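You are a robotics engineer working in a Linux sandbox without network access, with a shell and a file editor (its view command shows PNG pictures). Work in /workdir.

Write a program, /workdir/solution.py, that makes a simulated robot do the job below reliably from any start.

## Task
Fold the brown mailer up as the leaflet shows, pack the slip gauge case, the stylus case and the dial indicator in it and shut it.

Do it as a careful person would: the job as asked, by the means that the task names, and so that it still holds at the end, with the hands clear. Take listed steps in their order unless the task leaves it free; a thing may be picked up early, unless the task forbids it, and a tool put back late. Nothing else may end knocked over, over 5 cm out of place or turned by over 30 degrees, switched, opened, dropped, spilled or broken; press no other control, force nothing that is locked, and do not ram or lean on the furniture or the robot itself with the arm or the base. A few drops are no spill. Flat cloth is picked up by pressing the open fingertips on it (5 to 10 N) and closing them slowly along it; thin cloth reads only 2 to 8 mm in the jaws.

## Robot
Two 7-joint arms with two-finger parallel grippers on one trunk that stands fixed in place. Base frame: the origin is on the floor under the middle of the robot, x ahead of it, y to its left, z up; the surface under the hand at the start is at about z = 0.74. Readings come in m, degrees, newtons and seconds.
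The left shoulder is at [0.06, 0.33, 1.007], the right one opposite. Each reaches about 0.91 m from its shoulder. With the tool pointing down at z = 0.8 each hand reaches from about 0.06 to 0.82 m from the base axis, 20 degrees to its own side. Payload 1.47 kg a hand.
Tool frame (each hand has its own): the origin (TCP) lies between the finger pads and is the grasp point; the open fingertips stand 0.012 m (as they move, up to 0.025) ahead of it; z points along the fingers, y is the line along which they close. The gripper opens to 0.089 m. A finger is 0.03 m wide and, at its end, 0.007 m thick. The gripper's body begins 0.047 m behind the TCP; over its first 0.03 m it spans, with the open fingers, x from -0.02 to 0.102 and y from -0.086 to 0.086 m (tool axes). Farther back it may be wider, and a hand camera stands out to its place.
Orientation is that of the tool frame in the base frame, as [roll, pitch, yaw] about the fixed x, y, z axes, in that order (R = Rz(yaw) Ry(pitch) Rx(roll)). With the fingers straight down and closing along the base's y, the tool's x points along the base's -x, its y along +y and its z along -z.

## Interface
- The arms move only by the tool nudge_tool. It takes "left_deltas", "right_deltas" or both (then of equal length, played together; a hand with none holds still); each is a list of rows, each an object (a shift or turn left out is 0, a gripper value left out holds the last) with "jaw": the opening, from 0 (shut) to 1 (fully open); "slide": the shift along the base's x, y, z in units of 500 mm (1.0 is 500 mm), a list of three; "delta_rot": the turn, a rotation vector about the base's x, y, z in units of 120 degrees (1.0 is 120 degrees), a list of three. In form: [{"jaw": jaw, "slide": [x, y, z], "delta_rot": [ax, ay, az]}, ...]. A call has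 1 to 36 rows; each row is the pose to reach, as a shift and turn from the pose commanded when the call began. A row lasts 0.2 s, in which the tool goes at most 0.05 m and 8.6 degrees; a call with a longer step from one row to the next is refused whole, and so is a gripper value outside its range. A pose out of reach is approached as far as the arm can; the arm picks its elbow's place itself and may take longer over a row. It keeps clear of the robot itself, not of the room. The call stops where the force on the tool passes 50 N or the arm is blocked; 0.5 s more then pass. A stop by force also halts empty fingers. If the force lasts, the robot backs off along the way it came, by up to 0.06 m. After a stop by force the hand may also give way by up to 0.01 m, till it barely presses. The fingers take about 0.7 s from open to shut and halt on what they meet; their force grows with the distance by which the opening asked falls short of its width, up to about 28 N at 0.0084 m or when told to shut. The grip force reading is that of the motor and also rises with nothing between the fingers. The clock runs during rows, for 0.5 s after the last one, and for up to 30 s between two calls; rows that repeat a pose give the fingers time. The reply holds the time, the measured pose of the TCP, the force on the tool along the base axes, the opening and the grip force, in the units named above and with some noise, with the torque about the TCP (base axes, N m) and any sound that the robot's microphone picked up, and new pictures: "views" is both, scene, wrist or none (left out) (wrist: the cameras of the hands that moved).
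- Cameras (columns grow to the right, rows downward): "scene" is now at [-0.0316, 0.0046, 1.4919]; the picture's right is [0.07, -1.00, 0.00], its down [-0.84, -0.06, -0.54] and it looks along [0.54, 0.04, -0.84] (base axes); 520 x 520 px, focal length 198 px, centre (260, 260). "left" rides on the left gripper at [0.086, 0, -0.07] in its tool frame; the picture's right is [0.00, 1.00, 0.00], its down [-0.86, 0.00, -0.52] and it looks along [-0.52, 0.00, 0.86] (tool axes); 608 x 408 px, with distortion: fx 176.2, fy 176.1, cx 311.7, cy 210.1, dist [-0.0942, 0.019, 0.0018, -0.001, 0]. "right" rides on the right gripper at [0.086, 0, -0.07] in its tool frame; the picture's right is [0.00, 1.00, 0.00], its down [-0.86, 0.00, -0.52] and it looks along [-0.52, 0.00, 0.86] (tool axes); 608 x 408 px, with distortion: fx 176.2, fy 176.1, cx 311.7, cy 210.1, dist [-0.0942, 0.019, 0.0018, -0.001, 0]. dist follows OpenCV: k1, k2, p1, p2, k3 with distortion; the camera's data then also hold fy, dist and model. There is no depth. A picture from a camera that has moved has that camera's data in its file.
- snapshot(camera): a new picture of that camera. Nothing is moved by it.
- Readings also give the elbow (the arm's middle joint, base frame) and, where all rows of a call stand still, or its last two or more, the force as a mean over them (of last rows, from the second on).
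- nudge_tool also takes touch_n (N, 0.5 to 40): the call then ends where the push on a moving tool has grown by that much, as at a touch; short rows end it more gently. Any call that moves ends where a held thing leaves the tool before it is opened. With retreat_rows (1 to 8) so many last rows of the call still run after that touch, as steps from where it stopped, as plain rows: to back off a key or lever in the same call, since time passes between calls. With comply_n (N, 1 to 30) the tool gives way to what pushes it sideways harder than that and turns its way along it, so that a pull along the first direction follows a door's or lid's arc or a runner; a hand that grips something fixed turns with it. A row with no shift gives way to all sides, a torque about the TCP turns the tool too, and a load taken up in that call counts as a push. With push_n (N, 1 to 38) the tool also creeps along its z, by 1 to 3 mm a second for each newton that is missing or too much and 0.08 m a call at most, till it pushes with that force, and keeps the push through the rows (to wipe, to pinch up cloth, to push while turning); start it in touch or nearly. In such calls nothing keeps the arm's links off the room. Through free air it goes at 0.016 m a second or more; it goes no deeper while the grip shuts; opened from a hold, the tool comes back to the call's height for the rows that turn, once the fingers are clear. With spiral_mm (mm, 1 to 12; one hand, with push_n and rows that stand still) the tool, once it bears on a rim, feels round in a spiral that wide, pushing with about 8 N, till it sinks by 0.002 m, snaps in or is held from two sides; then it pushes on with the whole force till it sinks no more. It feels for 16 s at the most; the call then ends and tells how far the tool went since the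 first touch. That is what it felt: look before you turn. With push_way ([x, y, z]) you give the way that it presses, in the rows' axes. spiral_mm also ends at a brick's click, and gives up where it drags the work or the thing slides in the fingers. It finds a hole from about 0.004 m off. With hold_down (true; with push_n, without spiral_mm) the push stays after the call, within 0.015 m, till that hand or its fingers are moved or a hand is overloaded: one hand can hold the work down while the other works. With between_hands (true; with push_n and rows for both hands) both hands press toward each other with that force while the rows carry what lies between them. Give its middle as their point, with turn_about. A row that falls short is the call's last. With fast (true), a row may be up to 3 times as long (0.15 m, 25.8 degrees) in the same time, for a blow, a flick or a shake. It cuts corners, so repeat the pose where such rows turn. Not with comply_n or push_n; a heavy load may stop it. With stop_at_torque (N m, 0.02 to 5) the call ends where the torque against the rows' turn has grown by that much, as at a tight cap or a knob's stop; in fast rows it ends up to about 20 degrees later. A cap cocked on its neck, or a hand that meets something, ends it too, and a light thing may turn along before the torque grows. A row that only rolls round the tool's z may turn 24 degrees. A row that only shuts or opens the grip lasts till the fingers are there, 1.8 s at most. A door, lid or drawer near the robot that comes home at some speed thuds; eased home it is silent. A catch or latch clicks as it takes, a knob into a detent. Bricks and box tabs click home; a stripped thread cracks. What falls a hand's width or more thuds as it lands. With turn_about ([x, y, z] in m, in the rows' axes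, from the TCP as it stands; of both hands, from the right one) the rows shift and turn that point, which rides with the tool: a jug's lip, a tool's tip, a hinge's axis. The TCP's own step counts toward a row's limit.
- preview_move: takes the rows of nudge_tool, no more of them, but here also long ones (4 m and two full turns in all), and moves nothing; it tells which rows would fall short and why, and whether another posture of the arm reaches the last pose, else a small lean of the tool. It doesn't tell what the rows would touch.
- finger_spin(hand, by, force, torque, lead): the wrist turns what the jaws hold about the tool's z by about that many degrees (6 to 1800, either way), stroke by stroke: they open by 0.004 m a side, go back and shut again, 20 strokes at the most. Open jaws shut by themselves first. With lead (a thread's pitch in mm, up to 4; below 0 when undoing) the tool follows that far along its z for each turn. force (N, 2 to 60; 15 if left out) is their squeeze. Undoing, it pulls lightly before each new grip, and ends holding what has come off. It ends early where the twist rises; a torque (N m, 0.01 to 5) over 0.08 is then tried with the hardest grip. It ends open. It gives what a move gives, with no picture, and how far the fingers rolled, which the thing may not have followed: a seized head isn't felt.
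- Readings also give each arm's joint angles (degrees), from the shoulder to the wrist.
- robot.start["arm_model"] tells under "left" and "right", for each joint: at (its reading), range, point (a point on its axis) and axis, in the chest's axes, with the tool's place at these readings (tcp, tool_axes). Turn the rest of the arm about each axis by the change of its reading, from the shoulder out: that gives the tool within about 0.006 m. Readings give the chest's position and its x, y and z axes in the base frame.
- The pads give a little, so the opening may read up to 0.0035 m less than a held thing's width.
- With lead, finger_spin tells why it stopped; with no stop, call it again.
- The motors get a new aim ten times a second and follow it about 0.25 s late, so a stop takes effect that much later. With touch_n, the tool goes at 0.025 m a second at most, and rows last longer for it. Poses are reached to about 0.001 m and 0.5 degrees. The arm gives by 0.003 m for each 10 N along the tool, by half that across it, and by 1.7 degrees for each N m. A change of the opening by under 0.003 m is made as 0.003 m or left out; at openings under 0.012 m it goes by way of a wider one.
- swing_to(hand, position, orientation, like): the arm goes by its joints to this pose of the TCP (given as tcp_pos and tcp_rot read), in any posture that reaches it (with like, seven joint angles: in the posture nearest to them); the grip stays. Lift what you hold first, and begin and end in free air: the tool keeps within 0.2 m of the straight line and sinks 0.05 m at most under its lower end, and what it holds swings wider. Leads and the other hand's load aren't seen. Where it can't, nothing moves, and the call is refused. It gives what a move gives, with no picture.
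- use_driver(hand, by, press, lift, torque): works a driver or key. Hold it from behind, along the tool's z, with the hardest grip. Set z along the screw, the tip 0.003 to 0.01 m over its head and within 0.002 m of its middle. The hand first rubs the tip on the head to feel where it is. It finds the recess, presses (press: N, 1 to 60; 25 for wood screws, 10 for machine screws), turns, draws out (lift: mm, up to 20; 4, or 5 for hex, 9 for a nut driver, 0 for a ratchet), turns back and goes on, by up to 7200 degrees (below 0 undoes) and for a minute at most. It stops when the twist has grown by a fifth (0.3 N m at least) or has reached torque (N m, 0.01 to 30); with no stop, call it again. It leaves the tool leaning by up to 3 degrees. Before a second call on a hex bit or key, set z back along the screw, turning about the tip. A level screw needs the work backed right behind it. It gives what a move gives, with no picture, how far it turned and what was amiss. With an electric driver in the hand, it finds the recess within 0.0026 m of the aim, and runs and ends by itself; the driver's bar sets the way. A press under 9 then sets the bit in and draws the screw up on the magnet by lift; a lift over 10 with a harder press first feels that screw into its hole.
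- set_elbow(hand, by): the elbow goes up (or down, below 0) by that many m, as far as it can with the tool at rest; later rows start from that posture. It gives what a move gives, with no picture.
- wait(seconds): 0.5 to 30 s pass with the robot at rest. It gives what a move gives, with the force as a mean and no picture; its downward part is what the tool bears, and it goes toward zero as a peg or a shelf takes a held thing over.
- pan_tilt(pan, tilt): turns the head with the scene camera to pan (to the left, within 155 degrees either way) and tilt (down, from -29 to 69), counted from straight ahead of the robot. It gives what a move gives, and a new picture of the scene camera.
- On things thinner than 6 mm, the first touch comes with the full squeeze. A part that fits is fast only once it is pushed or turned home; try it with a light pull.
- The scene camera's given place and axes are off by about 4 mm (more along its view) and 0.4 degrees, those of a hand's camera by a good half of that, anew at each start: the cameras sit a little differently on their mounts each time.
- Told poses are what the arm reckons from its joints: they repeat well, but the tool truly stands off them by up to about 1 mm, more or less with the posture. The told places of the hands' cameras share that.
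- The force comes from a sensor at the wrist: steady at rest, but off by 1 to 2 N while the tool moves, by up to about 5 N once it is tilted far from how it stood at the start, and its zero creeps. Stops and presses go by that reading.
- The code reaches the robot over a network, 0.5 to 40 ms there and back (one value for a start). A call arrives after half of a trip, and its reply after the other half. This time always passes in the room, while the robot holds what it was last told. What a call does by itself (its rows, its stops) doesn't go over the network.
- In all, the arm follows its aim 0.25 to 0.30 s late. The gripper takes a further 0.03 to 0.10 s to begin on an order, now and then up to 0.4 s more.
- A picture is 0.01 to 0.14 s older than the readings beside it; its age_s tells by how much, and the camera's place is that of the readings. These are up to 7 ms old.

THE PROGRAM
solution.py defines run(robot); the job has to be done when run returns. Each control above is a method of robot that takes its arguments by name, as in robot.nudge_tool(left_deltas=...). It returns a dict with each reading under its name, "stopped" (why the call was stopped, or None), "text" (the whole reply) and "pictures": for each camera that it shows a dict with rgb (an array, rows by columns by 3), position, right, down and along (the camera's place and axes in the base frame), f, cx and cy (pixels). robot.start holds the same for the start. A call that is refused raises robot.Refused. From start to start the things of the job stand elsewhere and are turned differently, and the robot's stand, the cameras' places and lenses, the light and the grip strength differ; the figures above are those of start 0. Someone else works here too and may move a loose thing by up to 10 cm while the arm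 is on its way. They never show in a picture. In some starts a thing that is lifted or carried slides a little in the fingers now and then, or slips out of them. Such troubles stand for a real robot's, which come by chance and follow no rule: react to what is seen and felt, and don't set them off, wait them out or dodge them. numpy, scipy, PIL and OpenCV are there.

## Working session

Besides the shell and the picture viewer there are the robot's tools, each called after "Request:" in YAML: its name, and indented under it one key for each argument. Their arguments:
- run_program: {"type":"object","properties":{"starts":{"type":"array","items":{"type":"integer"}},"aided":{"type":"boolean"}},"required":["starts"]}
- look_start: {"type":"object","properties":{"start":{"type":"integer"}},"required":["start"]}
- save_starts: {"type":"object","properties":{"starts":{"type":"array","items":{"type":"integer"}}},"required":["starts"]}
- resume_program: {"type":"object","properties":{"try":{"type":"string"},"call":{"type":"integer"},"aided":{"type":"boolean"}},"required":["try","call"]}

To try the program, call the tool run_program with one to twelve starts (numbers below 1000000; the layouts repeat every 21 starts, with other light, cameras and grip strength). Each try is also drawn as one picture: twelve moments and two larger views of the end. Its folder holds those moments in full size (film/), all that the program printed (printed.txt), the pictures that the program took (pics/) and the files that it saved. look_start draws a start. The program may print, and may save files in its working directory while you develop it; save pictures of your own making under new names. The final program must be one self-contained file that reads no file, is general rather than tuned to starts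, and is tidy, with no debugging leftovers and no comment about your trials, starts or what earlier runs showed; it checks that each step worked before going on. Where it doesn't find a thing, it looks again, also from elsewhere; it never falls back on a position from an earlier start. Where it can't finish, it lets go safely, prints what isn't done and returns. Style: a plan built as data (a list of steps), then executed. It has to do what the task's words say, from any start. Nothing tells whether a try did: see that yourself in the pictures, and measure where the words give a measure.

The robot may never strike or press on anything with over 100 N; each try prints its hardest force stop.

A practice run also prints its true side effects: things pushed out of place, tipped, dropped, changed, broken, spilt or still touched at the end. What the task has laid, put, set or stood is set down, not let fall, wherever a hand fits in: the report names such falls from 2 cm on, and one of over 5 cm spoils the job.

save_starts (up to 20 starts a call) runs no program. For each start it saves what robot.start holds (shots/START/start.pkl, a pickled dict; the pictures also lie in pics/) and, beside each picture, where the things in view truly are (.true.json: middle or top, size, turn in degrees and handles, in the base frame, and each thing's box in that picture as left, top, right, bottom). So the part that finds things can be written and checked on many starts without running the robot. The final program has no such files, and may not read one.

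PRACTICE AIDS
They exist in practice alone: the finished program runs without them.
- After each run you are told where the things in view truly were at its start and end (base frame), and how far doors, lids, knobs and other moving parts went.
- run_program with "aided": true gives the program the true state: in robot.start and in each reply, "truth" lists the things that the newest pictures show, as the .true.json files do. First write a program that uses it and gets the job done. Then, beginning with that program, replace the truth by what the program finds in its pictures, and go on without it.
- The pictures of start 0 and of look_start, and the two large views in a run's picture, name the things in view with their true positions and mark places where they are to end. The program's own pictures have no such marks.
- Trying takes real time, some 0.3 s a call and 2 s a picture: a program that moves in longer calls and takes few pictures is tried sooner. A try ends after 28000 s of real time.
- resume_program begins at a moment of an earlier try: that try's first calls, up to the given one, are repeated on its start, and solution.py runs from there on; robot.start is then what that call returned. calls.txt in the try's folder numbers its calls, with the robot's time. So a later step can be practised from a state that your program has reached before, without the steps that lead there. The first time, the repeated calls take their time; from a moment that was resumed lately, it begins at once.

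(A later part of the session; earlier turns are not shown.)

```bash
cd /workdir; ls; ls dev; wc -l dev/*.py; cat dev/mk.sh; cat dev/core.py
```

```text
dev
pics
runs
shots
solution.py
start0
aid.py
cam.py
core.py
e1.py
e2.py
e3.py
e4.py
e5.py
job.py
kin.py
last.sh
lib0.py
m.sh
mk.sh
mock.py
model.py
t2.py
t3.py
t4.py
t5.py
t_kin.py
   39 dev/aid.py
   22 dev/cam.py
  159 dev/core.py
   12 dev/e1.py
   40 dev/e2.py
    4 dev/e3.py
    5 dev/e4.py
    4 dev/e5.py
  317 dev/job.py
   78 dev/kin.py
  105 dev/lib0.py
   37 dev/mock.py
   42 dev/model.py
   27 dev/t2.py
    9 dev/t3.py
    6 dev/t4.py
   10 dev/t5.py
   26 dev/t_kin.py
  942 total
#!/bin/bash
cd /workdir/dev; cat core.py model.py kin.py aid.py job.py $1 > ../solution.py; python3 -m py_compile ../solution.py && rm -rf ../__pycache__; date +%T
import re

import numpy as np
import cv2
from scipy.spatial.transform import Rotation

HANDS = ('left', 'right')
SIDE = {'left': -1, 'right': 1}
OTHER = {'left': 'right', 'right': 'left'}
FULL = 88.8
UP = np.array([0., 0., 1.])


def unit(v):
    v = np.asarray(v, float)
    return v / np.linalg.norm(v)


def sin(a):
    return np.sin(np.radians(a))


def cos(a):
    return np.cos(np.radians(a))


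def turn(axis, angle):
    return Rotation.from_rotvec(unit(axis) * np.radians(angle)).as_matrix()


def aim(along, camera):
    z = unit(along)
    x = unit(np.asarray(camera, float) - z * (z @ np.asarray(camera, float)))
    return np.stack([x, np.cross(z, x), z], 1)


def from_side(s, lean):
    return aim([-s * sin(lean), 0, -cos(lean)], [-s * cos(lean), 0, sin(lean)])


def from_front(lean):
    return aim([0, sin(lean), -cos(lean)], [0, -cos(lean), -sin(lean)])


def tips_ahead(opening):
    return np.sqrt(55.0 ** 2 - (opening / 2 - 9) ** 2) - 29.9


class Arms:
    def __init__(self, robot):
        self.robot = robot
        self.last = robot.start
        self.clicks = 0
        self.goal = {h: self.pose(h) for h in HANDS}
        self.pictures = dict(robot.start.get('pictures') or {})
        self.links = {h: Linkage(START or robot.start, h) for h in HANDS}

    def pose(self, hand):
        return (np.array(self.last[hand + '_tcp_pos']) * 1000,
                Rotation.from_euler('xyz', self.last[hand + '_tcp_rot'], degrees=True).as_matrix())

    def force(self, hand):
        return np.array(self.last[hand + '_contact_force'])

    def opening(self, hand):
        return self.last[hand + '_gripper_width'] * 1000

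    def joints(self, hand):
        return np.array(self.last[hand + '_joint angles'])

    def prepare(self, hand, points, seeds=None):
        """Sees to it that the arm is in a posture from which it can follow these poses; it swings into one high up."""
        link, poses = self.links[hand], [point[:2] for point in points]
        passed = link.follow(self.joints(hand), poses)
        if passed is not None and link.margin(passed) > 8 and not seeds:
            return True
        raised = lambda p, R: (np.array([p[0], p[1], max(p[2], 740 + 330)]), R)
        self.move({hand: [(*raised(*self.goal[hand]), None)]})
        p, R = np.array([420, -220 * SIDE[hand], 740 + 330]), poses[0][1]
        for q in link.postures([(p, R)] + poses, seeds)[:4]:
            try:
                t = self.last['t']
                self.note(self.robot.swing_to(hand=hand, position=(p / 1000).tolist(), like=q.tolist(),
                                              orientation=Rotation.from_matrix(R).as_euler('xyz', degrees=True).tolist()))
                print('SWING', hand, q.round(), self.joints(hand), self.last['t'] - t)
            except self.robot.Refused as e:
                print('REFUSED', e)
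                continue
            self.goal[hand] = self.pose(hand)
            return not self.last['stopped']
        raise Exception('NO POSTURE ' + hand)

    def move(self, paths, step=40., views='none', loose=True, **options):
        rows = {h: [] for h in paths}
        at = {h: self.goal[h] for h in paths}
        for points in zip(*paths.values()):
            legs = {}
            for h, (p, R, jaw) in zip(paths, points):
                p = at[h][0] if p is None else p
                R = at[h][1] if R is None else R
                legs[h] = (p, R, jaw, Rotation.from_matrix(R @ at[h][1].T).as_rotvec())
            n = max(1, *(int(np.ceil(max(np.linalg.norm(p - at[h][0]) / step, np.degrees(np.linalg.norm(v)) / 8.3)))
                         for h, (p, R, jaw, v) in legs.items()))
            for h, (p, R, jaw, v) in legs.items():
                rows[h] += [(at[h][0] + (p - at[h][0]) * k / n,
                             Rotation.from_rotvec(v * k / n).as_matrix() @ at[h][1], jaw) for k in range(1, n + 1)]
                at[h] = (p, R)
        count = len(next(iter(rows.values())))
        first = 0
        while first < count:
            deltas = {}
            for h in paths:
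                p0, R0 = self.goal[h]
                deltas[h + '_deltas'] = [
                    {'slide': ((p - p0) / 500).tolist(),
                     'delta_rot': (np.degrees(Rotation.from_matrix(R @ R0.T).as_rotvec()) / 120).tolist(),
                     **({} if jaw is None else {'jaw': float(np.clip(jaw / FULL, 0, 1))})}
                    for p, R, jaw in rows[h][first:first + 36]]
            self.note(self.robot.nudge_tool(views=views if first + 36 >= count else 'none', **deltas, **options))
            stopped = self.last['stopped']
            if stopped and 'left the tool' in stopped and loose:
                print('LOOSE', stopped)
                self.goal.update({h: self.pose(h) for h in HANDS})
                first += int(re.search(r'row (\d+)', stopped).group(1)) - (1 if self.goal_far(rows, first, stopped) else 0)
                continue
            arrived = not stopped
            for h in paths:
                self.goal[h] = rows[h][first:first + 36][-1][:2]
                p, R = self.pose(h)
                miss = np.linalg.norm(p - self.goal[h][0])
                twist = np.degrees(Rotation.from_matrix(R @ self.goal[h][1].T).magnitude())
                free = np.linalg.norm(self.force(h)) < 1.5
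                if stopped or 'push_n' in options or miss > 8 or twist > 5 or (free and (miss > 1.3 or twist > 0.8)):
                    if not stopped and 'push_n' not in options and (miss > 25 or twist > 5):
                        arrived = False
                        raise Exception('SHORT', h, np.round(p - self.goal[h][0], 1), round(twist, 1), self.last[h + '_joint angles'])
                    self.goal[h] = (p, R)
            if stopped and 'as much' not in stopped:
                print('STOPPED', stopped)
            if not arrived:
                return False
            first += 36
        return True

    def goal_far(self, rows, first, stopped):
        return True

    def note(self, reply):
        self.last = reply
        self.pictures.update(reply.get('pictures') or {})
        self.clicks += sum(line.count('click') for line in reply['text'].split('\n') if line.startswith('heard'))


def ramp(first, *legs):
    """The rows of values from first on through legs, each a number of rows and the values that it ends at."""
    rows = [np.array(first, float)]
    for count, *values in legs:
        rows += list(np.linspace(rows[-1], values, count + 1)[1:])
    return rows[1:]
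```

```bash
cd /workdir; cat dev/model.py dev/kin.py dev/aid.py dev/cam.py
```

```text
HALF_X, HALF_Y, WALL, CARD = 98.3, 61.5, 65.0, 3.0
MID = CARD / 2
NAME = {-1: 'left', 1: 'right'}


def flaps():
    """Each flap of the flat blank: its parent, a point of its crease and its outward direction."""
    table = {'front wall': ('base', (0, -HALF_Y), (0, -1)), 'back wall': ('base', (0, HALF_Y), (0, 1)),
             'lid': ('back wall', (0, 126.5), (0, 1)), 'tuck flap': ('lid', (0, 246.2), (0, 1))}
    for s, side in NAME.items():
        for name, parent, x in (('front ear', 'front wall', 95), ('back ear', 'back wall', 95), ('lid wing', 'lid', 87.3),
                                ('outer wall', 'base', HALF_X), ('wall top', side + ' outer wall', 163.3),
                                ('inner wall', side + ' wall top', 170)):
            table[f'{side} {name}'] = (parent, (s * x, 0), (s, 0))
    return table


FLAPS = flaps()


def rigid(R, p):
    T = np.eye(4)
    T[:3, :3], T[:3, 3] = R, p
    return T


def carry(T, points):
    return np.asarray(points, float) @ T[:3, :3].T + T[:3, 3]


def about(point, axis, angle):
    R = turn(axis, angle)
    return rigid(R, np.asarray(point, float) - R @ np.asarray(point, float))


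def folded(name, folds):
    """Takes a flap from its place in the flat blank to its place at these fold angles."""
    if name == 'base':
        return np.eye(4)
    parent, point, outward = FLAPS[name]
    return folded(parent, folds) @ about([*point, MID], np.cross([*outward, 0], UP), folds.get(name, 0))


class Linkage:
    """The kinematics of one arm, in mm and degrees."""

    def __init__(self, start, hand):
        model = start['arm_model'][hand]
        chest = rigid(np.array(start['chest axes']).T, np.array(start['chest position']) * 1000)
        self.at = np.array(model['at'])
        self.low, self.high = np.array(model['range']).T
        self.points = carry(chest, np.array(model['point']) * 1000)
        self.axes = np.array([chest[:3, :3] @ unit(a) for a in model['axis']])
        self.cross = np.array([np.cross(np.eye(3), a) for a in self.axes])
        tool = Rotation.from_matrix(np.array(model['tool_axes']).T).as_matrix()
        self.tool = chest @ rigid(tool, np.array(model['tcp']) * 1000)

    def forward(self, q):
        """The tool's pose, and a point and the direction of each joint's axis."""
        a = np.radians(q - self.at)[:, None, None]
        turns = np.eye(3) + np.sin(a) * self.cross + (1 - np.cos(a)) * self.cross @ self.cross
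        R, p, points, axes = np.eye(3), np.zeros(3), [], []
        for point, axis, step in zip(self.points, self.axes, turns):
            points.append(R @ point + p)
            axes.append(R @ axis)
            R = R @ step
            p = points[-1] - R @ point
        return R @ self.tool[:3, 3] + p, R @ self.tool[:3, :3], np.array(points), np.array(axes)

    def solve(self, q, p, R, rounds=12):
        """The posture nearest to q that reaches the pose, and by how much it misses."""
        for _ in range(rounds):
            here, facing, points, axes = self.forward(q)
            error = np.concatenate([(p - here) / 300, Rotation.from_matrix(R @ facing.T).as_rotvec()])
            miss = np.linalg.norm(error)
            if miss < 1e-3:
                break
            J = np.hstack([np.cross(axes, here - points) / 300, axes]).T
            for _ in range(2):
                step = np.degrees(J.T @ np.linalg.solve(J @ J.T + 1e-3 * np.eye(6), error * min(1, 0.4 / miss)))
                blocked = ((q <= self.low) & (step < 0)) | ((q >= self.high) & (step > 0))
                if not blocked.any():
                    break
                J = J * ~blocked
            q = np.clip(q + step, self.low, self.high)
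        return q, miss

    def follow(self, q, poses):
        """The postures through which the arm passes along these poses, or None if it cannot."""
        passed = []
        for p, R in between(self.forward(q)[:2], poses, 60, 15):
            q, miss = self.solve(q, p, R)
            if miss > 0.01:
                return None
            passed.append(q)
        return np.array(passed)

    def margin(self, postures):
        return np.minimum(postures - self.low, self.high - postures).min()

    def postures(self, poses, seeds=None):
        """Postures at the first pose from which the others can be followed, the best first."""
        found = []
        for seed in seeds or [[20 - 0.8 * swivel, 25, swivel, 105, 0, 65, roll] for swivel in (-15, 15, 45, 75, 100) for roll in (-120, 0, 120)]:
            q, miss = self.solve(np.array(seed, float), *poses[0], rounds=40)
            passed = self.follow(q, poses) if miss < 0.01 else None
            if passed is not None:
                found.append((min(self.margin(passed), 25) - 0.1 * abs(q[2] - 20), q))
        return [q for score, q in sorted(found, key=lambda f: -f[0])]


def between(start, poses, step, twist):
    p0, R0 = start
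    for p, R in poses:
        v = Rotation.from_matrix(R @ R0.T).as_rotvec()
        n = max(1, int(np.ceil(max(np.linalg.norm(p - p0) / step, np.degrees(np.linalg.norm(v)) / twist))))
        for k in range(1, n + 1):
            yield p0 + (p - p0) * k / n, Rotation.from_rotvec(v * k / n).as_matrix() @ R0
        p0, R0 = p, R

import time
np.set_printoptions(precision=4, suppress=True, linewidth=200)
_LOG=open('log.txt','w'); _T0=time.time()
def print(*a,**k):
    _LOG.write(' '.join(str(x) for x in a)+'\n'); _LOG.flush()
PARTS={'back wall':(0,94.2),'front wall':(0,-94),'left back ear':(-122.5,92.6),'left front ear':(-122.5,-92.6),'right back ear':(122.5,92.6),'right front ear':(122.5,-92.6),'left inner wall':(-202,0),'right inner wall':(202,0),'left lid wing':(-111.4,187.3),'right lid wing':(111.4,187.3),'left outer wall':(-131,0),'right outer wall':(131,0),'left wall top':(-166.8,0),'right wall top':(166.8,0),'lid':(0,186.6),'tuck flap':(0,275.3),'':(0,0)}
PIV={'back wall':(0,61.5),'front wall':(0,-61.5),'left outer wall':(-98.3,0),'right outer wall':(98.3,0)}
def things(rep):
    t=rep.get('truth') or []
    return {x['name']:x for x in t}
def true_frame(rep):
    th=things(rep); A=[];B=[]
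    m=th['brown mailer']
    flat=all(abs(t.get('now',0))<2 for t in th.values())
    for n,c in PARTS.items():
        k=('brown mailer '+n).strip()
        if k in th and (flat or n=='' or ('wall' in n and n.split()[0] in('left','right') and abs(th[k]['centre'][2]-m['centre'][2])<0.002)): A.append(c); B.append(th[k]['centre'][:2])
        if k in th and n in PIV: A.append(PIV[n]); B.append(th[k]['pivot'][:2])
    A=np.array(A,float);B=np.array(B)*1000; a=A-A.mean(0); c=B-B.mean(0)
    w=3e4; y0=np.radians(m['yaw'])
    y=np.arctan2((a[:,0]*c[:,1]-a[:,1]*c[:,0]).sum()+w*np.sin(y0)*0.2,(a*c).sum()+w*np.cos(y0)*0.2); R=turn(UP,np.degrees(y))[:2,:2]
    return np.array([*(B.mean(0)-R@A.mean(0)),740.]),np.degrees(y)
def notes(rep):
    return ' '.join(l for l in rep['text'].split('\n') if not l.startswith(('left_','right_','chest','head','t:','left joints','right joints','stopped in','stops so')))
def st(j,tag,q=False):
    a=j.arms; rep=a.last; th=things(rep); m=th.get('brown mailer',{})
    ab=lambda n:''.join(w[0] for w in n.split()[2:]) if 'lid'!=n[13:] else 'lid'
    f=lambda v,d=0:','.join(f'{x:.{d}f}' for x in v)
    out=[f"{h[0].upper()}({f(j.tip(h),1)}) F({f(j.M.T@a.force(h),1)}) w{a.opening(h):.0f}"+(f" q[{f(rep[h+'_joint angles'])}]" if q else '') for h in HANDS]
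    box=f"B({f(j.M.T@(np.array(m['centre'])*1000-j.o))}) y{m['yaw']:.0f} t{m['tilt']}" if m else ''
    for w in('left','right'):
        k=f'brown mailer {w} lid wing'
        if m and k in th and 'brown mailer back wall' not in th:
            d=turn(UP,m['yaw']).T@(np.array(th[k]['pivot'])-m['centre'])*1000
            box+=f" bw~{np.degrees(np.arctan2(d[2],d[1]-61.5)):.0f}"; break
    print(f"{tag} t{rep['t']:.0f}",*out,box,' '.join(f"{ab(n)}={t['now']:.0f}" for n,t in sorted(th.items()) if 'now' in t and abs(t['now'])>1.4),notes(rep))
def tang(j,name): return things(j.arms.last).get('brown mailer '+name,{}).get('now',np.nan)
START={'arm_model': {'left': {'at': [53.19, -10.39, -23.81, 113.74, -4.28, 75.84, -149.13], 'range': [[-175.0, 175.0], [-116.0, 118.0], [-175.0, 175.0], [-3.0, 181.0], [-175.0, 175.0], [-95.0, 178.0], [-175.0, 175.0]], 'point': [[0.06, 0.33, 0.0], [0.06, 0.33, 0.0], [0.0283, 0.3723, 0.2882], [0.0736, 0.3472, 0.2969], [0.3781, 0.1725, 0.2879], [0.3781, 0.1725, 0.2879], [0.4434, 0.1336, 0.1909]], 'axis': [[0.0, 0.0, -1.0], [0.8006, 0.5992, 0.0], [0.1081, -0.1444, -0.9836], [0.4946, 0.8661, -0.0728], [-0.8329, 0.4962, 0.2449], [0.5117, 0.8592, -0.0005], [0.0004, 0.0003, 1.0]], 'slides': [False, False, False, False, False, False, False], 'tcp': [0.4433, 0.1336, 0.0411], 'tool_axes': [[-1.0, -0.0017, 0.0004], [-0.0017, 1.0, -0.0003], [-0.0004, -0.0003, -1.0]]}, 'right': {'at': [82.51, -23.64, -49.31, 118.89, -18.25, 77.62, -140.26], 'range': [[-175.0, 175.0], [-116.0, 118.0], [-175.0, 175.0], [-3.0, 181.0], [-175.0, 175.0], [-95.0, 178.0], [-175.0, 175.0]], 'point': [[0.06, -0.33, 0.0], [0.06, -0.33, 0.0], [0.0447, -0.4465, 0.2684], [0.0882, -0.4206, 0.2821], [0.3732, -0.2154, 0.2809], [0.3732, -0.2154, 0.2809], [0.4318, -0.1669, 0.1839]], 'axis': [[0.0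, 0.0, 1.0], [-0.9915, 0.1304, 0.0], [-0.0523, -0.3975, 0.9161], [-0.5558, 0.7737, 0.304], [0.7517, 0.6239, -0.2137], [-0.639, 0.7692, -0.002], [0.0018, -0.0012, -1.0]], 'slides': [False, False, False, False, False, False, False], 'tcp': [0.4321, -0.1671, 0.0341], 'tool_axes': [[-1.0, 0.0003, -0.0018], [0.0003, 1.0, -0.0012], [0.0018, -0.0012, -1.0]]}}, 'chest axes': [[1.0, 0.0004, 0.0], [-0.0004, 1.0, 0.0], [0.0, 0.0, 1.0]], 'chest position': [0.0001, -0.0, 1.0071]}
import numpy as np, cv2, pickle, json
def project(pic, P):
    P=np.asarray(P,float); d=P-np.asarray(pic['position'])
    z=d@np.asarray(pic['along']); x=d@np.asarray(pic['right'])/z; y=d@np.asarray(pic['down'])/z
    if 'dist' in pic:
        k1,k2,p1,p2,k3=pic['dist']; r2=x*x+y*y; s=1+k1*r2+k2*r2*r2+k3*r2**3
        x,y=x*s+2*p1*x*y+p2*(r2+2*x*x), y*s+p1*(r2+2*y*y)+2*p2*x*y
    return np.stack([pic['cx']+pic['f']*x, pic['cy']+pic.get('fy',pic['f'])*y],-1)
def rays(pic, uv):
    uv=np.asarray(uv,float).reshape(-1,1,2)
    K=np.array([[pic['f'],0,pic['cx']],[0,pic.get('fy',pic['f']),pic['cy']],[0,0,1]])
    n=cv2.undistortPointsIter(uv,K,np.asarray(pic.get('dist',np.zeros(5)),float),None,None,(3,50,1e-9)).reshape(-1,2)
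    return n[:,:1]*np.asarray(pic['right'])+n[:,1:]*np.asarray(pic['down'])+np.asarray(pic['along'])
def onplane(pic,uv,z):
    r=rays(pic,uv); p=np.asarray(pic['position']); return p+r*((z-p[2])/r[:,2:3])
def load(path):
    p=json.load(open(path[:-4]+'.json')); p['rgb']=cv2.imread(path)[:,:,::-1].copy(); return p
def rectify(pic,origin,ex,ey,xr,yr,res):
    xs=np.arange(xr[0],xr[1],res); ys=np.arange(yr[1],yr[0],-res)
    X,Y=np.meshgrid(xs,ys); P=np.asarray(origin)+X[...,None]*np.asarray(ex)+Y[...,None]*np.asarray(ey)
    uv=project(pic,P).astype(np.float32)
    return cv2.remap(pic['rgb'],uv[...,0],uv[...,1],cv2.INTER_CUBIC)
```

```bash
cd /workdir; cat dev/job.py
```

```text
class Job:
    def __init__(self, robot):
        self.robot = robot
        self.arms = Arms(robot)
        self.folds = {}
        self.locate()

    def set_frame(self, origin, yaw):
        self.o, self.yaw, self.M = np.array(origin, float), yaw, turn(UP, yaw)

    def locate(self):
        self.set_frame(*true_frame(self.arms.last))

    def at(self, tip, R, opening=0., on=np.eye(4), jaw=True):
        R = self.M @ on[:3, :3] @ R
        return (self.o + self.M @ carry(on, tip) - R[:, 2] * tips_ahead(opening), R, opening if jaw else None)

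    def flap(self, name, angle=None):
        return folded(name, self.folds if angle is None else {**self.folds, name: angle})

    def tip(self, hand):
        p, R = self.arms.pose(hand)
        return self.M.T @ (p + R[:, 2] * tips_ahead(self.arms.opening(hand)) - self.o)

    def shifted(self, hand, by, jaw=None):
        return (self.arms.goal[hand][0] + self.M @ np.asarray(by, float), None, jaw)

    def backed(self, hand, by, jaw=None):
        p, R = self.arms.goal[hand]
        return (p - R[:, 2] * by, None, jaw)

    def go(self, hand, *points, **options):
        return self.arms.move({hand: points}, **options)

    def both(self, paths, **options):
        count = max(map(len, paths.values()))
        return self.arms.move({h: list(p) + [(None, None, None)] * (count - len(p)) for h, p in paths.items()}, **options)

    def jaw(self, hand, opening):
        return self.go(hand, (None, None, opening))

    def press(self, hand, force, way=(0, 0, -1), rows=5, **options):
        return self.go(hand, *[(None, None, None)] * rows, push_n=force, push_way=(self.M @ unit(way)).tolist(), **options)

    def hold_floor(self, hand, spot, R, force=22):
        low = CARD + 15 * abs(R[2, 0]) + 4 * abs(R[2, 1])
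        self.go(hand, self.at([*spot, low + 30], R), self.at([*spot, low + 2], R))
        self.go(hand, self.at([*spot, low - 5], R), touch_n=3, step=1.4)
        self.press(hand, force, hold_down=True, rows=3)

    def unhold(self, hand, by=45):
        self.go(hand, self.shifted(hand, [0, 0, by]))

    def drag(self, origin, yaw):
        R = {h: from_front(0) @ turn(UP, 20 * SIDE[h]) for h in HANDS}
        spots = lambda z: {h: [self.at([135 * SIDE[h], 0, z], R[h])] for h in HANDS}
        self.both(spots(40)); self.both(spots(5))
        self.both(spots(-3), touch_n=3, step=1.4); st(self, 'touch')
        self.both({h: [(None, None, None)] * 3 for h in HANDS}, push_n=8, push_way=[0, 0, -1]); st(self, 'press')
        D = turn(UP, yaw - self.yaw)
        self.both({h: [(np.array(origin) + D @ (self.arms.goal[h][0] - self.o), None, None)] for h in HANDS}, step=20, push_n=8, push_way=[0, 0, -1])
        self.both({h: [self.shifted(h, [0, 0, 90])] for h in HANDS}, views='wrist')
        self.set_frame(origin, yaw); st(self, 'dragged', True)
        self.locate()

    def front_wall(self):
        x = -30
        R = from_front(0)
        lean = unit([0.6, 0.8, 0])
        hold = aim(-lean * sin(25) - UP * cos(25), [-0.9, 0.4, 0])
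        edge = np.array([x, -HALF_Y - WALL, 0.4])
        Y = np.array([0., 1, 0])
        spot0 = np.array([x + 15, 42, 0])
        self.arms.prepare('right', [self.at([60, 60, 120], hold), self.at(spot0, hold)])
        self.both({'right': [self.at(spot0 + 50 * UP, hold)], 'left': [self.at(edge - 24 * Y + 50 * UP, R)]}); st(self, 'ready', True)
        self.hold_floor('right', spot0[:2], hold); st(self, 'hold')
        self.go('left', self.at(edge - 20 * Y + 3 * UP, R), self.at(edge - 19 * Y + UP, R), self.at(edge - 18 * Y, R))
        self.go('left', self.at(edge - 8 * Y, R), touch_n=2, step=1.4); st(self, 'edge')
        self.press('left', 13, Y); st(self, 'push')
        arc = lambda a: np.array([0, -WALL * cos(a), WALL * sin(a)])
        marks = (0, 12, 27, 45, 66)
        for a0, a1 in zip(marks, marks[1:]):
            way = -unit(arc((a0 + a1) / 2 - 5))
            self.go('left', *[self.shifted('left', arc(a) - arc(a0)) for a in np.linspace(a0, a1, 5)[1:]],
                    push_n=13, push_way=(self.M @ way).tolist()); st(self, 'arc')
        self.o[:2] += (self.M @ (self.tip('right') - spot0))[:2]
        self.go('left', self.shifted('left', [0, -20, -4]), self.shifted('left', [0, -42, -6]), step=12); st(self, 'off')

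        def spot(a):
            R = from_front(np.interp(a, (100, 140), (0, 15)))
            if a < 90:
                return self.at([x, -HALF_Y - 15 - MID - WALL * cos(a), np.interp(a, (35, 90), (14, 45))], R)
            return self.at(carry(folded('front wall', {'front wall': a}), [x, -HALF_Y - 46, 0]) + 15 * R[:, 0], R)
        self.go('left', self.at(edge - 18 * Y + 14 * UP, R), *[spot(a) for a in np.linspace(35, 137, 11)]); st(self, 'over')
        self.go('left', *[spot(a) for a in (120, 100, 80, 60)], self.at([x, -125, 95], R), step=25); st(self, 'rest')
        self.unhold('right'); st(self, 'free')
        self.folds['front wall'] = 68

    def wall_pinch(self, hand, depth, opening, angle=90, roll=0, lean=20, x=35):
        s = SIDE[hand]
        R = aim([-s * sin(lean), cos(lean), 0], [-s * cos(lean), -sin(lean), 0])
        on = about([s * HALF_X, 0, 0], [0, s, 0], roll) @ self.flap('front wall', angle)
        return self.at([s * x, -HALF_Y - WALL + depth, MID], R, opening, on)

    def take_front_wall(self, hand, angle=68):
        self.go(hand, self.wall_pinch(hand, -25, 30, angle), self.wall_pinch(hand, 28, 30, angle))
        self.go(hand, self.wall_pinch(hand, 28, 0, angle)); st(self, 'pinched', True)

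    def leave_front_wall(self, hand, angle=68):
        self.go(hand, self.wall_pinch(hand, 28, 0, angle), self.wall_pinch(hand, 28, 30, angle), (None, None, 30), (None, None, 30), self.wall_pinch(hand, -25, 30, angle)); st(self, 'let go')

    def bring(self, origin, yaw):
        self.locate()
        self.go('right', self.at([120, 100, 150], from_side(1, 20)))
        self.take_front_wall('left')
        self.set_frame(origin, yaw)
        self.go('left', self.wall_pinch('left', 28, 0, 68), step=15, views='wrist'); st(self, 'brought', True)

    def back_wall(self):
        def spot(a, x=100, r=145):
            R = from_side(1, np.interp(a, (12, 30), (72, 88)))
            on = folded('back wall', {'back wall': a})
            n = on[:3, 2]
            return self.at(carry(on, [x, HALF_Y + r, 0]) - R[:, 0] * 15 * np.clip(n[2] * 4, -1, 1) - R[:, 1] * 5 * np.sign(n @ R[:, 1]), R)
        R = from_side(1, 72)
        self.go('right', self.at([200, 205, 80], R), self.at([170, 205, 18], R)); st(self, 'beside', True)
        self.go('left', self.wall_pinch('left', 28, 0, 68, 12), views='wrist'); st(self, 'rolled')
        self.go('right', self.at([100, 205, 18], R)); st(self, 'under')
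        self.leave_front_wall('left')
        hold = from_side(-1, 10)
        self.go('left', self.at([-30, -10, 90], hold))
        self.hold_floor('left', (-30, -10), hold); st(self, 'hold', True)
        self.go('right', *[spot(a) for a in np.linspace(15, 45, 4)], views='wrist'); st(self, 'swept')
        self.go('right', *[spot(a) for a in np.linspace(55, 90, 5)]); st(self, 'swept', True)
        self.go('right', *[spot(a) for a in (80, 70, 60, 50)]); st(self, 'eased')
        self.unhold('left', 100)
        hold = from_side(-1, 42)
        self.go('left', self.at([-187, -10, 100], hold))
        self.hold_floor('left', (-187, -10), hold, 28); st(self, 'hold', True)
        self.go('right', *[spot(a) for a in np.linspace(55, 135, 9)]); st(self, 'swept', True)
        for a in (141, 146, 150):
            self.go('right', spot(a)); st(self, f'to{a}')
        self.arms.last = self.robot.wait(seconds=7); st(self, 'dwelt')
        self.go('right', *[spot(a) for a in np.linspace(140, 75, 10)]); st(self, 'rest')
        self.go('right', self.shifted('right', [70, 10, 0]), views='both')
        self.arms.last = self.robot.wait(seconds=3); st(self, 'rest5')
        self.unhold('left', 100); st(self, 'free')

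    def fold_ear(self, hand, wall, dwell=6, lean=68, height=32, angle=89):
        s, w = SIDE[hand], {'front': -1, 'back': 1}[wall]
        on = self.flap(wall + ' wall', angle)
        R = aim([-s * sin(lean), -w * cos(lean), 0], [-s * cos(lean), w * sin(lean), 0])

        def pose(u, inner, outer):
            return self.at([s * (95 + u), w * (HALF_Y + height), MID + (inner + outer) / 2], R, inner - outer, on)
        self.go(hand, pose(85, -28, -28), pose(45, -28, -28)); st(self, 'behind', True)
        self.go(hand, *[pose(*k) for k in ramp((45, -28, -28), (2, 45, 0, 0), (1, 41, 13, 13), (1, 32, 25, 25), (1, 20, 33, 33))]); st(self, 'pushed')
        self.go(hand, *[pose(*k) for k in ramp((20, 33, 33), (3, 18, 38, -24), (1, 18, 38, -24), (2, -7, 38, -24), (3, -7, 38, -1.5))]); st(self, 'backed')
        self.go(hand, *[pose(*k) for k in ramp((-7, 38, -1.5), (2, -25, 36, -1.5), (6, -25, 4.5, -1.5), (dwell, -25, 4.5, -1.5))]); st(self, 'squeezed')
        self.go(hand, *[pose(*k) for k in ramp((-25, 4.5, -1.5), (6, -25, 36, -1.5), (2, -7, 38, -1.5), (2, 30, 38, -5), (2, 85, 38, -5))]); st(self, 'left')

    def roll_side(self, hand, y=-25):
        s, holder = SIDE[hand], OTHER[hand]
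        pose = lambda *k: self.side_pose(hand, *k, y)

        def rising(a, r=116):
            return pose(HALF_X + r * cos(a) + 7 * sin(a), MID + r * sin(a) - 7 * cos(a), np.interp(a, (6, 25), (42, 60)), 0)

        def rolling(a, opening=None):
            d = np.interp(a, (110, 150), (38, 47))
            x, r = (HALF_X, d + 6.7) if a < 90 else (91.6, d)
            x, z = x - r * sin(a) + MID * cos(a), MID + WALL + r * cos(a) + MID * sin(a)
            lean = np.interp(a, (0, 90, 130, 155), (60, 45, 20, -3))
            return pose(x, z, lean, max(np.interp(a, (0, 60, 70), (60, 66, 0)), (100.3 - x) / cos(lean)) if opening is None else opening)

        def closing(x, z, lean):
            return pose(x, z, lean, (100.3 - 38 * sin(lean) - x) / cos(lean))
        self.arms.prepare(hand, [pose(255, 70, 40, 0), pose(222, 6, 40, 0), rising(45), rolling(0), rolling(90), rolling(155), closing(61, 8, -8)])
        self.go(hand, pose(255, 70, 40, 0), pose(250, 8, 40, 0)); st(self, 'beside', True)
        level = (*self.arms.goal[holder], None)
        self.go(holder, self.tilted(holder, 9), views='wrist'); st(self, 'rolled')
        self.go(hand, pose(218, 6, 40, 0), pose(214, 20, 42, 0)); st(self, 'under')
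        self.go(holder, level); st(self, 'level')
        self.go(hand, *[rising(a) for a in np.linspace(14, 50, 5)], *[rising(a, r) for a, r in ramp((50, 116), (5, 90, 110))]); st(self, 'risen', True)
        self.go(hand, *[rolling(0, opening=w) for w in (10, 20, 30, 40, 50, 60)], *[rolling(a) for a in np.linspace(10, 110, 15)], loose=True); st(self, 'roll110')
        self.go(hand, *[rolling(a) for a in np.linspace(117, 155, 7)], closing(66, 17, -5), closing(61, 8, -8), loose=True); st(self, 'deep', True)
        self.go(hand, *[closing(*k) for k in ramp((61, 8, -8), (4, 73, 8.5, -8), (6, 83, 9.5, -5), (4, 91, 10, 0))], loose=True); st(self, 'closed')
        self.go(hand, (None, None, 0), (None, None, 0), loose=True); st(self, 'squeezed')

    def seat_tabs(self, hand):
        s = SIDE[hand]
        R = aim([0, 0, -1], [0, -1, 0])
        self.go(hand, (None, None, 26), (None, None, 26), self.at([s * 95, -20, 85], R, 26), self.at([s * 95, -20, 85], R), (None, None, 0), self.at([s * 95, -20, 72], R)); st(self, 'above')
        self.press(hand, 24, rows=6); st(self, 'pressed')
        self.unhold(hand, 30); st(self, 'off'); print('clicks', self.arms.clicks)

    def take_side(self, hand):
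        self.go(hand, self.side_pose(hand, 82, 85, 0, 26), self.side_pose(hand, 82, 35, 0, 26), (None, None, 0)); st(self, 'side held', True)

    def ear_pinch(self, hand, angle, opening, lift=0, roll=0):
        s = SIDE[hand]
        on = about([s * HALF_X, 0, 0], [0, s, 0], roll) @ about([0, HALF_Y, MID], [1, 0, 0], angle - 90)
        R = from_front(18)
        return self.at(np.array([s * 95, 3, 12]) - R[:, 2] * lift, R, opening, on)

    def take_ears(self, hand, rest=76):
        self.arms.prepare(hand, [self.ear_pinch(hand, rest, 30, 110), self.ear_pinch(hand, rest, 30), self.ear_pinch(hand, 90, 0)])
        self.go(hand, self.ear_pinch(hand, rest, 30, 90), self.ear_pinch(hand, rest, 30), views='both'); st(self, 'astride', True)
        self.go(hand, self.ear_pinch(hand, rest, 1.5), self.ear_pinch(hand, rest, 1.5)); st(self, 'light'); print(self.arms.last[hand + '_gripper_force'])
        self.go(hand, *[self.ear_pinch(hand, a, 1.5) for a in np.linspace(rest, 94, 6)[1:]]); st(self, 'stroked')
        self.go(hand, self.ear_pinch(hand, 91, 0)); st(self, 'gripped'); print(self.arms.last[hand + '_gripper_force'])

    def tilted(self, hand, angle):
        s = SIDE[hand]
        T = about(self.o + self.M @ [s * HALF_X, 0, 0], self.M @ [0, s, 0], angle)
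        p, R = self.arms.goal[hand]
        return carry(T, p), T[:3, :3] @ R, None

    def ease_walls(self, hand, by=5):
        other = OTHER[hand]
        s = SIDE[other]
        R = aim([-s * sin(20), sin(12), -1], [0, -1, 0])
        self.arms.prepare(other, [self.at([s * 40, -30, 130], R), self.at([0, 0, 5], R)] + [self.side_pose(other, *k) for k in ((100, 100, 30, 0), (255, 70, 40, 0), (222, 6, 40, 0), (105, 110, 60, 0), (90, 28, 0, 10))])
        self.go(other, self.at([s * 20, -10, 110], R))
        self.hold_floor(other, (0, 0), R, 30); st(self, 'hold', True)
        z = self.tip(hand)[2]
        for k in range(6):
            self.go(hand, self.shifted(hand, [0, 0, 2])); st(self, f'up{self.tip(hand)[2] - z:.1f}')
            if self.tip(hand)[2] - z > by:
                break
        self.unhold(other, 110); st(self, 'eased')

    def side_pose(self, hand, x, z, lean, opening, y=-25):
        s = SIDE[hand]
        R = aim([-s * sin(lean), 0, -cos(lean)], [0, -1, 0])
        return self.at([s * (x + opening / 2 * cos(lean)), y, z - opening / 2 * sin(lean)], R, opening)

    def raise_pinch(self, hand, by):
        target = self.tip(hand)[2] + by
        for _ in range(6):
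            short = target - self.tip(hand)[2]
            if short < 0.5:
                break
            self.go(hand, self.shifted(hand, [0, 0, short + 0.3 * max(0, self.arms.force(hand)[2] - 3)])); st(self, 'up')

    def tips(self, hand, inner, outer, y=-25):
        (xi, zi), (xo, zo) = inner, outer
        return self.side_pose(hand, xi, zi, np.degrees(np.arctan2(zi - zo, xo - xi)), np.hypot(xo - xi, zi - zo), y)

    def wing_pinch(self, hand, wing, lid, opening, lift=0, lead=0):
        s = SIDE[hand]
        on = folded(f'{hand} lid wing', {'back wall': 89, 'lid': lid, f'{hand} lid wing': wing})
        return self.at([s * (87.3 + 30), 126.5 + 80 + lift, MID], aim([0, -1, 0], [s * cos(lead), 0, sin(lead)]), opening, on)

    def wings(self, lead=50, last=55):
        pair = lambda *rows: {h: [self.wing_pinch(h, *k) for k in rows] for h in HANDS}
        across = lambda a: CARD + 30 * np.tan(np.radians(a))
        bite = [(a, 0, across(lead - a) + 1, 0, lead - a) for a in np.linspace(0, lead, 9)]
        fold = ramp((lead, 0, 0), (6, 96, 0, 0))
        tilt = ramp((96, 0, 0), (4, 96, 28, 0), (2, 91, 42, 0), (2, 91, last, 0))
        for h in HANDS:
            self.arms.prepare(h, pair((0, 0, 66, 110, lead), (0, 0, 66, 0, lead), *fold[2::3], *tilt[1::2])[h], [[-34, 50, 101, 83, -50, 104, -164]])
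        self.both(pair((0, 0, 66, 110, lead), (0, 0, 66, 45, lead)), views='both'); st(self, 'over', True)
        self.both(pair((0, 0, 66, 0, lead), (0, 0, 52, 0, lead), *bite[:4])); st(self, 'biting', True)
        self.both(pair(*bite[4:], (lead, 0, 0))); st(self, 'pinched')
        self.both(pair(*fold)); st(self, 'folded', True)
        self.both(pair(*tilt[:4])); st(self, 'tilt')
        self.both(pair(*tilt[4:]), views='scene'); st(self, 'tilted', True)

    def leave_wing(self, hand, lid=55):
        self.go(hand, *[self.wing_pinch(hand, 89, lid, 16)] * 3, self.wing_pinch(hand, 89, lid, 16, 45)); st(self, 'off', True)
        self.go(hand, self.shifted(hand, [SIDE[hand] * 70, 20, 70])); st(self, 'away', True)

    def tuck_pinch(self, lid, tuck, opening, out=0):
        on = folded('tuck flap', {'back wall': 89, 'lid': lid, 'tuck flap': tuck})
        return self.at([58 + out, 246.2 + 36, MID], aim([-1, 0, 0], [0, -1, 0]), opening, on)

    def straddle(self, lid, tuck, on_lid, on_tuck, gap=0, back=0):
        folds = {'back wall': 89, 'lid': lid, 'tuck flap': tuck}
        top = carry(folded('lid', folds), [-25, 246.2 - on_lid, 0])
        front = carry(folded('tuck flap', folds), [-25, 246.2 + on_tuck, -gap])
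        R = aim(np.cross(top - front, [1, 0, 0]), [-1, 0, 0])
        return self.at((top + front) / 2 + np.array([0, -0.3, 1]) * back, R, np.linalg.norm(top - front))

    def hand_over(self, lid=55):
        self.leave_wing('right')
        self.arms.prepare('right', [self.tuck_pinch(lid, 0, 40, 120), self.tuck_pinch(lid, 0, 40), self.tuck_pinch(lid, 40, 0), self.tuck_pinch(lid, 80, 0)], [[-26, 22, 28, 135, 86, 80, -19]])
        self.go('right', self.tuck_pinch(lid, 0, 40, 120), self.tuck_pinch(lid, 0, 40), views='wrist'); st(self, 'astride', True)
        self.go('right', self.tuck_pinch(lid, 0, 0)); st(self, 'pinched')
        self.leave_wing('left')

    def shut(self, lid=55, r=45):
        down = ramp((lid + 2, 40, r, 32), (10, lid, 130, r + 5, 42), (5, 69, 126, r + 5, 40))
        self.arms.prepare('left', [self.straddle(lid, 0, r, 30, 3, 70), self.straddle(lid, 0, r, 30, 3), self.straddle(lid, 80, r, 32), *[self.straddle(*k) for k in down[4::5]]], [[20, 0, 10, 110, 0, 70, 110]])
        self.go('left', self.straddle(lid, 0, r, 30, 3, 70), self.straddle(lid, 0, r, 30, 3, 10), self.straddle(lid, 0, r, 30, 3), views='wrist'); st(self, 'straddled', True)
        for angles in ([*np.linspace(8, 88, 11), 88, 88, 88], np.linspace(80, 40, 6)):
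            self.both({'right': [self.tuck_pinch(lid, a, 0) for a in angles], 'left': [self.straddle(lid + 2, a, r, 32, 4) for a in angles]}); st(self, 'folded', True)
        self.go('right', *[self.tuck_pinch(lid + 1, 40, 24)] * 3); st(self, 'opened')
        self.go('right', self.tuck_pinch(lid + 1, 40, 24, 70)); st(self, 'handed')
        R = aim([-sin(68), 0, -cos(68)], [0, 1, 0])
        self.go('right', self.at([130, 10, 100], R), self.at([115, 10, 84], R), self.at([94.5, 10, 77], R)); st(self, 'holder', True)
        self.press('right', 15, rows=3, hold_down=True); st(self, 'held')
        self.go('left', *[self.straddle(*k) for k in down[:10]], views='wrist'); st(self, 'tucked', True)
        self.go('left', *[self.straddle(*k) for k in down[10:]]); st(self, 'entered', True)

        def on_lid(angle, lean, opening):
            R = aim([0, sin(lean), -cos(lean)], [-1, 0, 0])
            tip = carry(folded('lid', {'back wall': 89, 'lid': angle}), [-25, 246.2 - r - 3, 0])
            return self.at(tip - np.array([0, cos(lean), sin(lean)]) * opening / 2, R, opening)
        self.go('left', *[on_lid(*k) for k in ramp((70, 25, 44), (2, 70, 18, 64), (4, 73, -10, 70))]); st(self, 'turned', True)
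        self.go('left', *[on_lid(a, -10, 70) for a in (78, 83, 88)], views='wrist'); st(self, 'down')
        self.press('left', 10, rows=15); st(self, 'pressed')
        self.unhold('right', 80); self.unhold('left', 80); st(self, 'free')
        self.arms.note(self.robot.wait(seconds=10))
        self.both({h: [self.shifted(h, [SIDE[h] * 50, 0, 40])] for h in HANDS}, views='both'); st(self, 'end')
```

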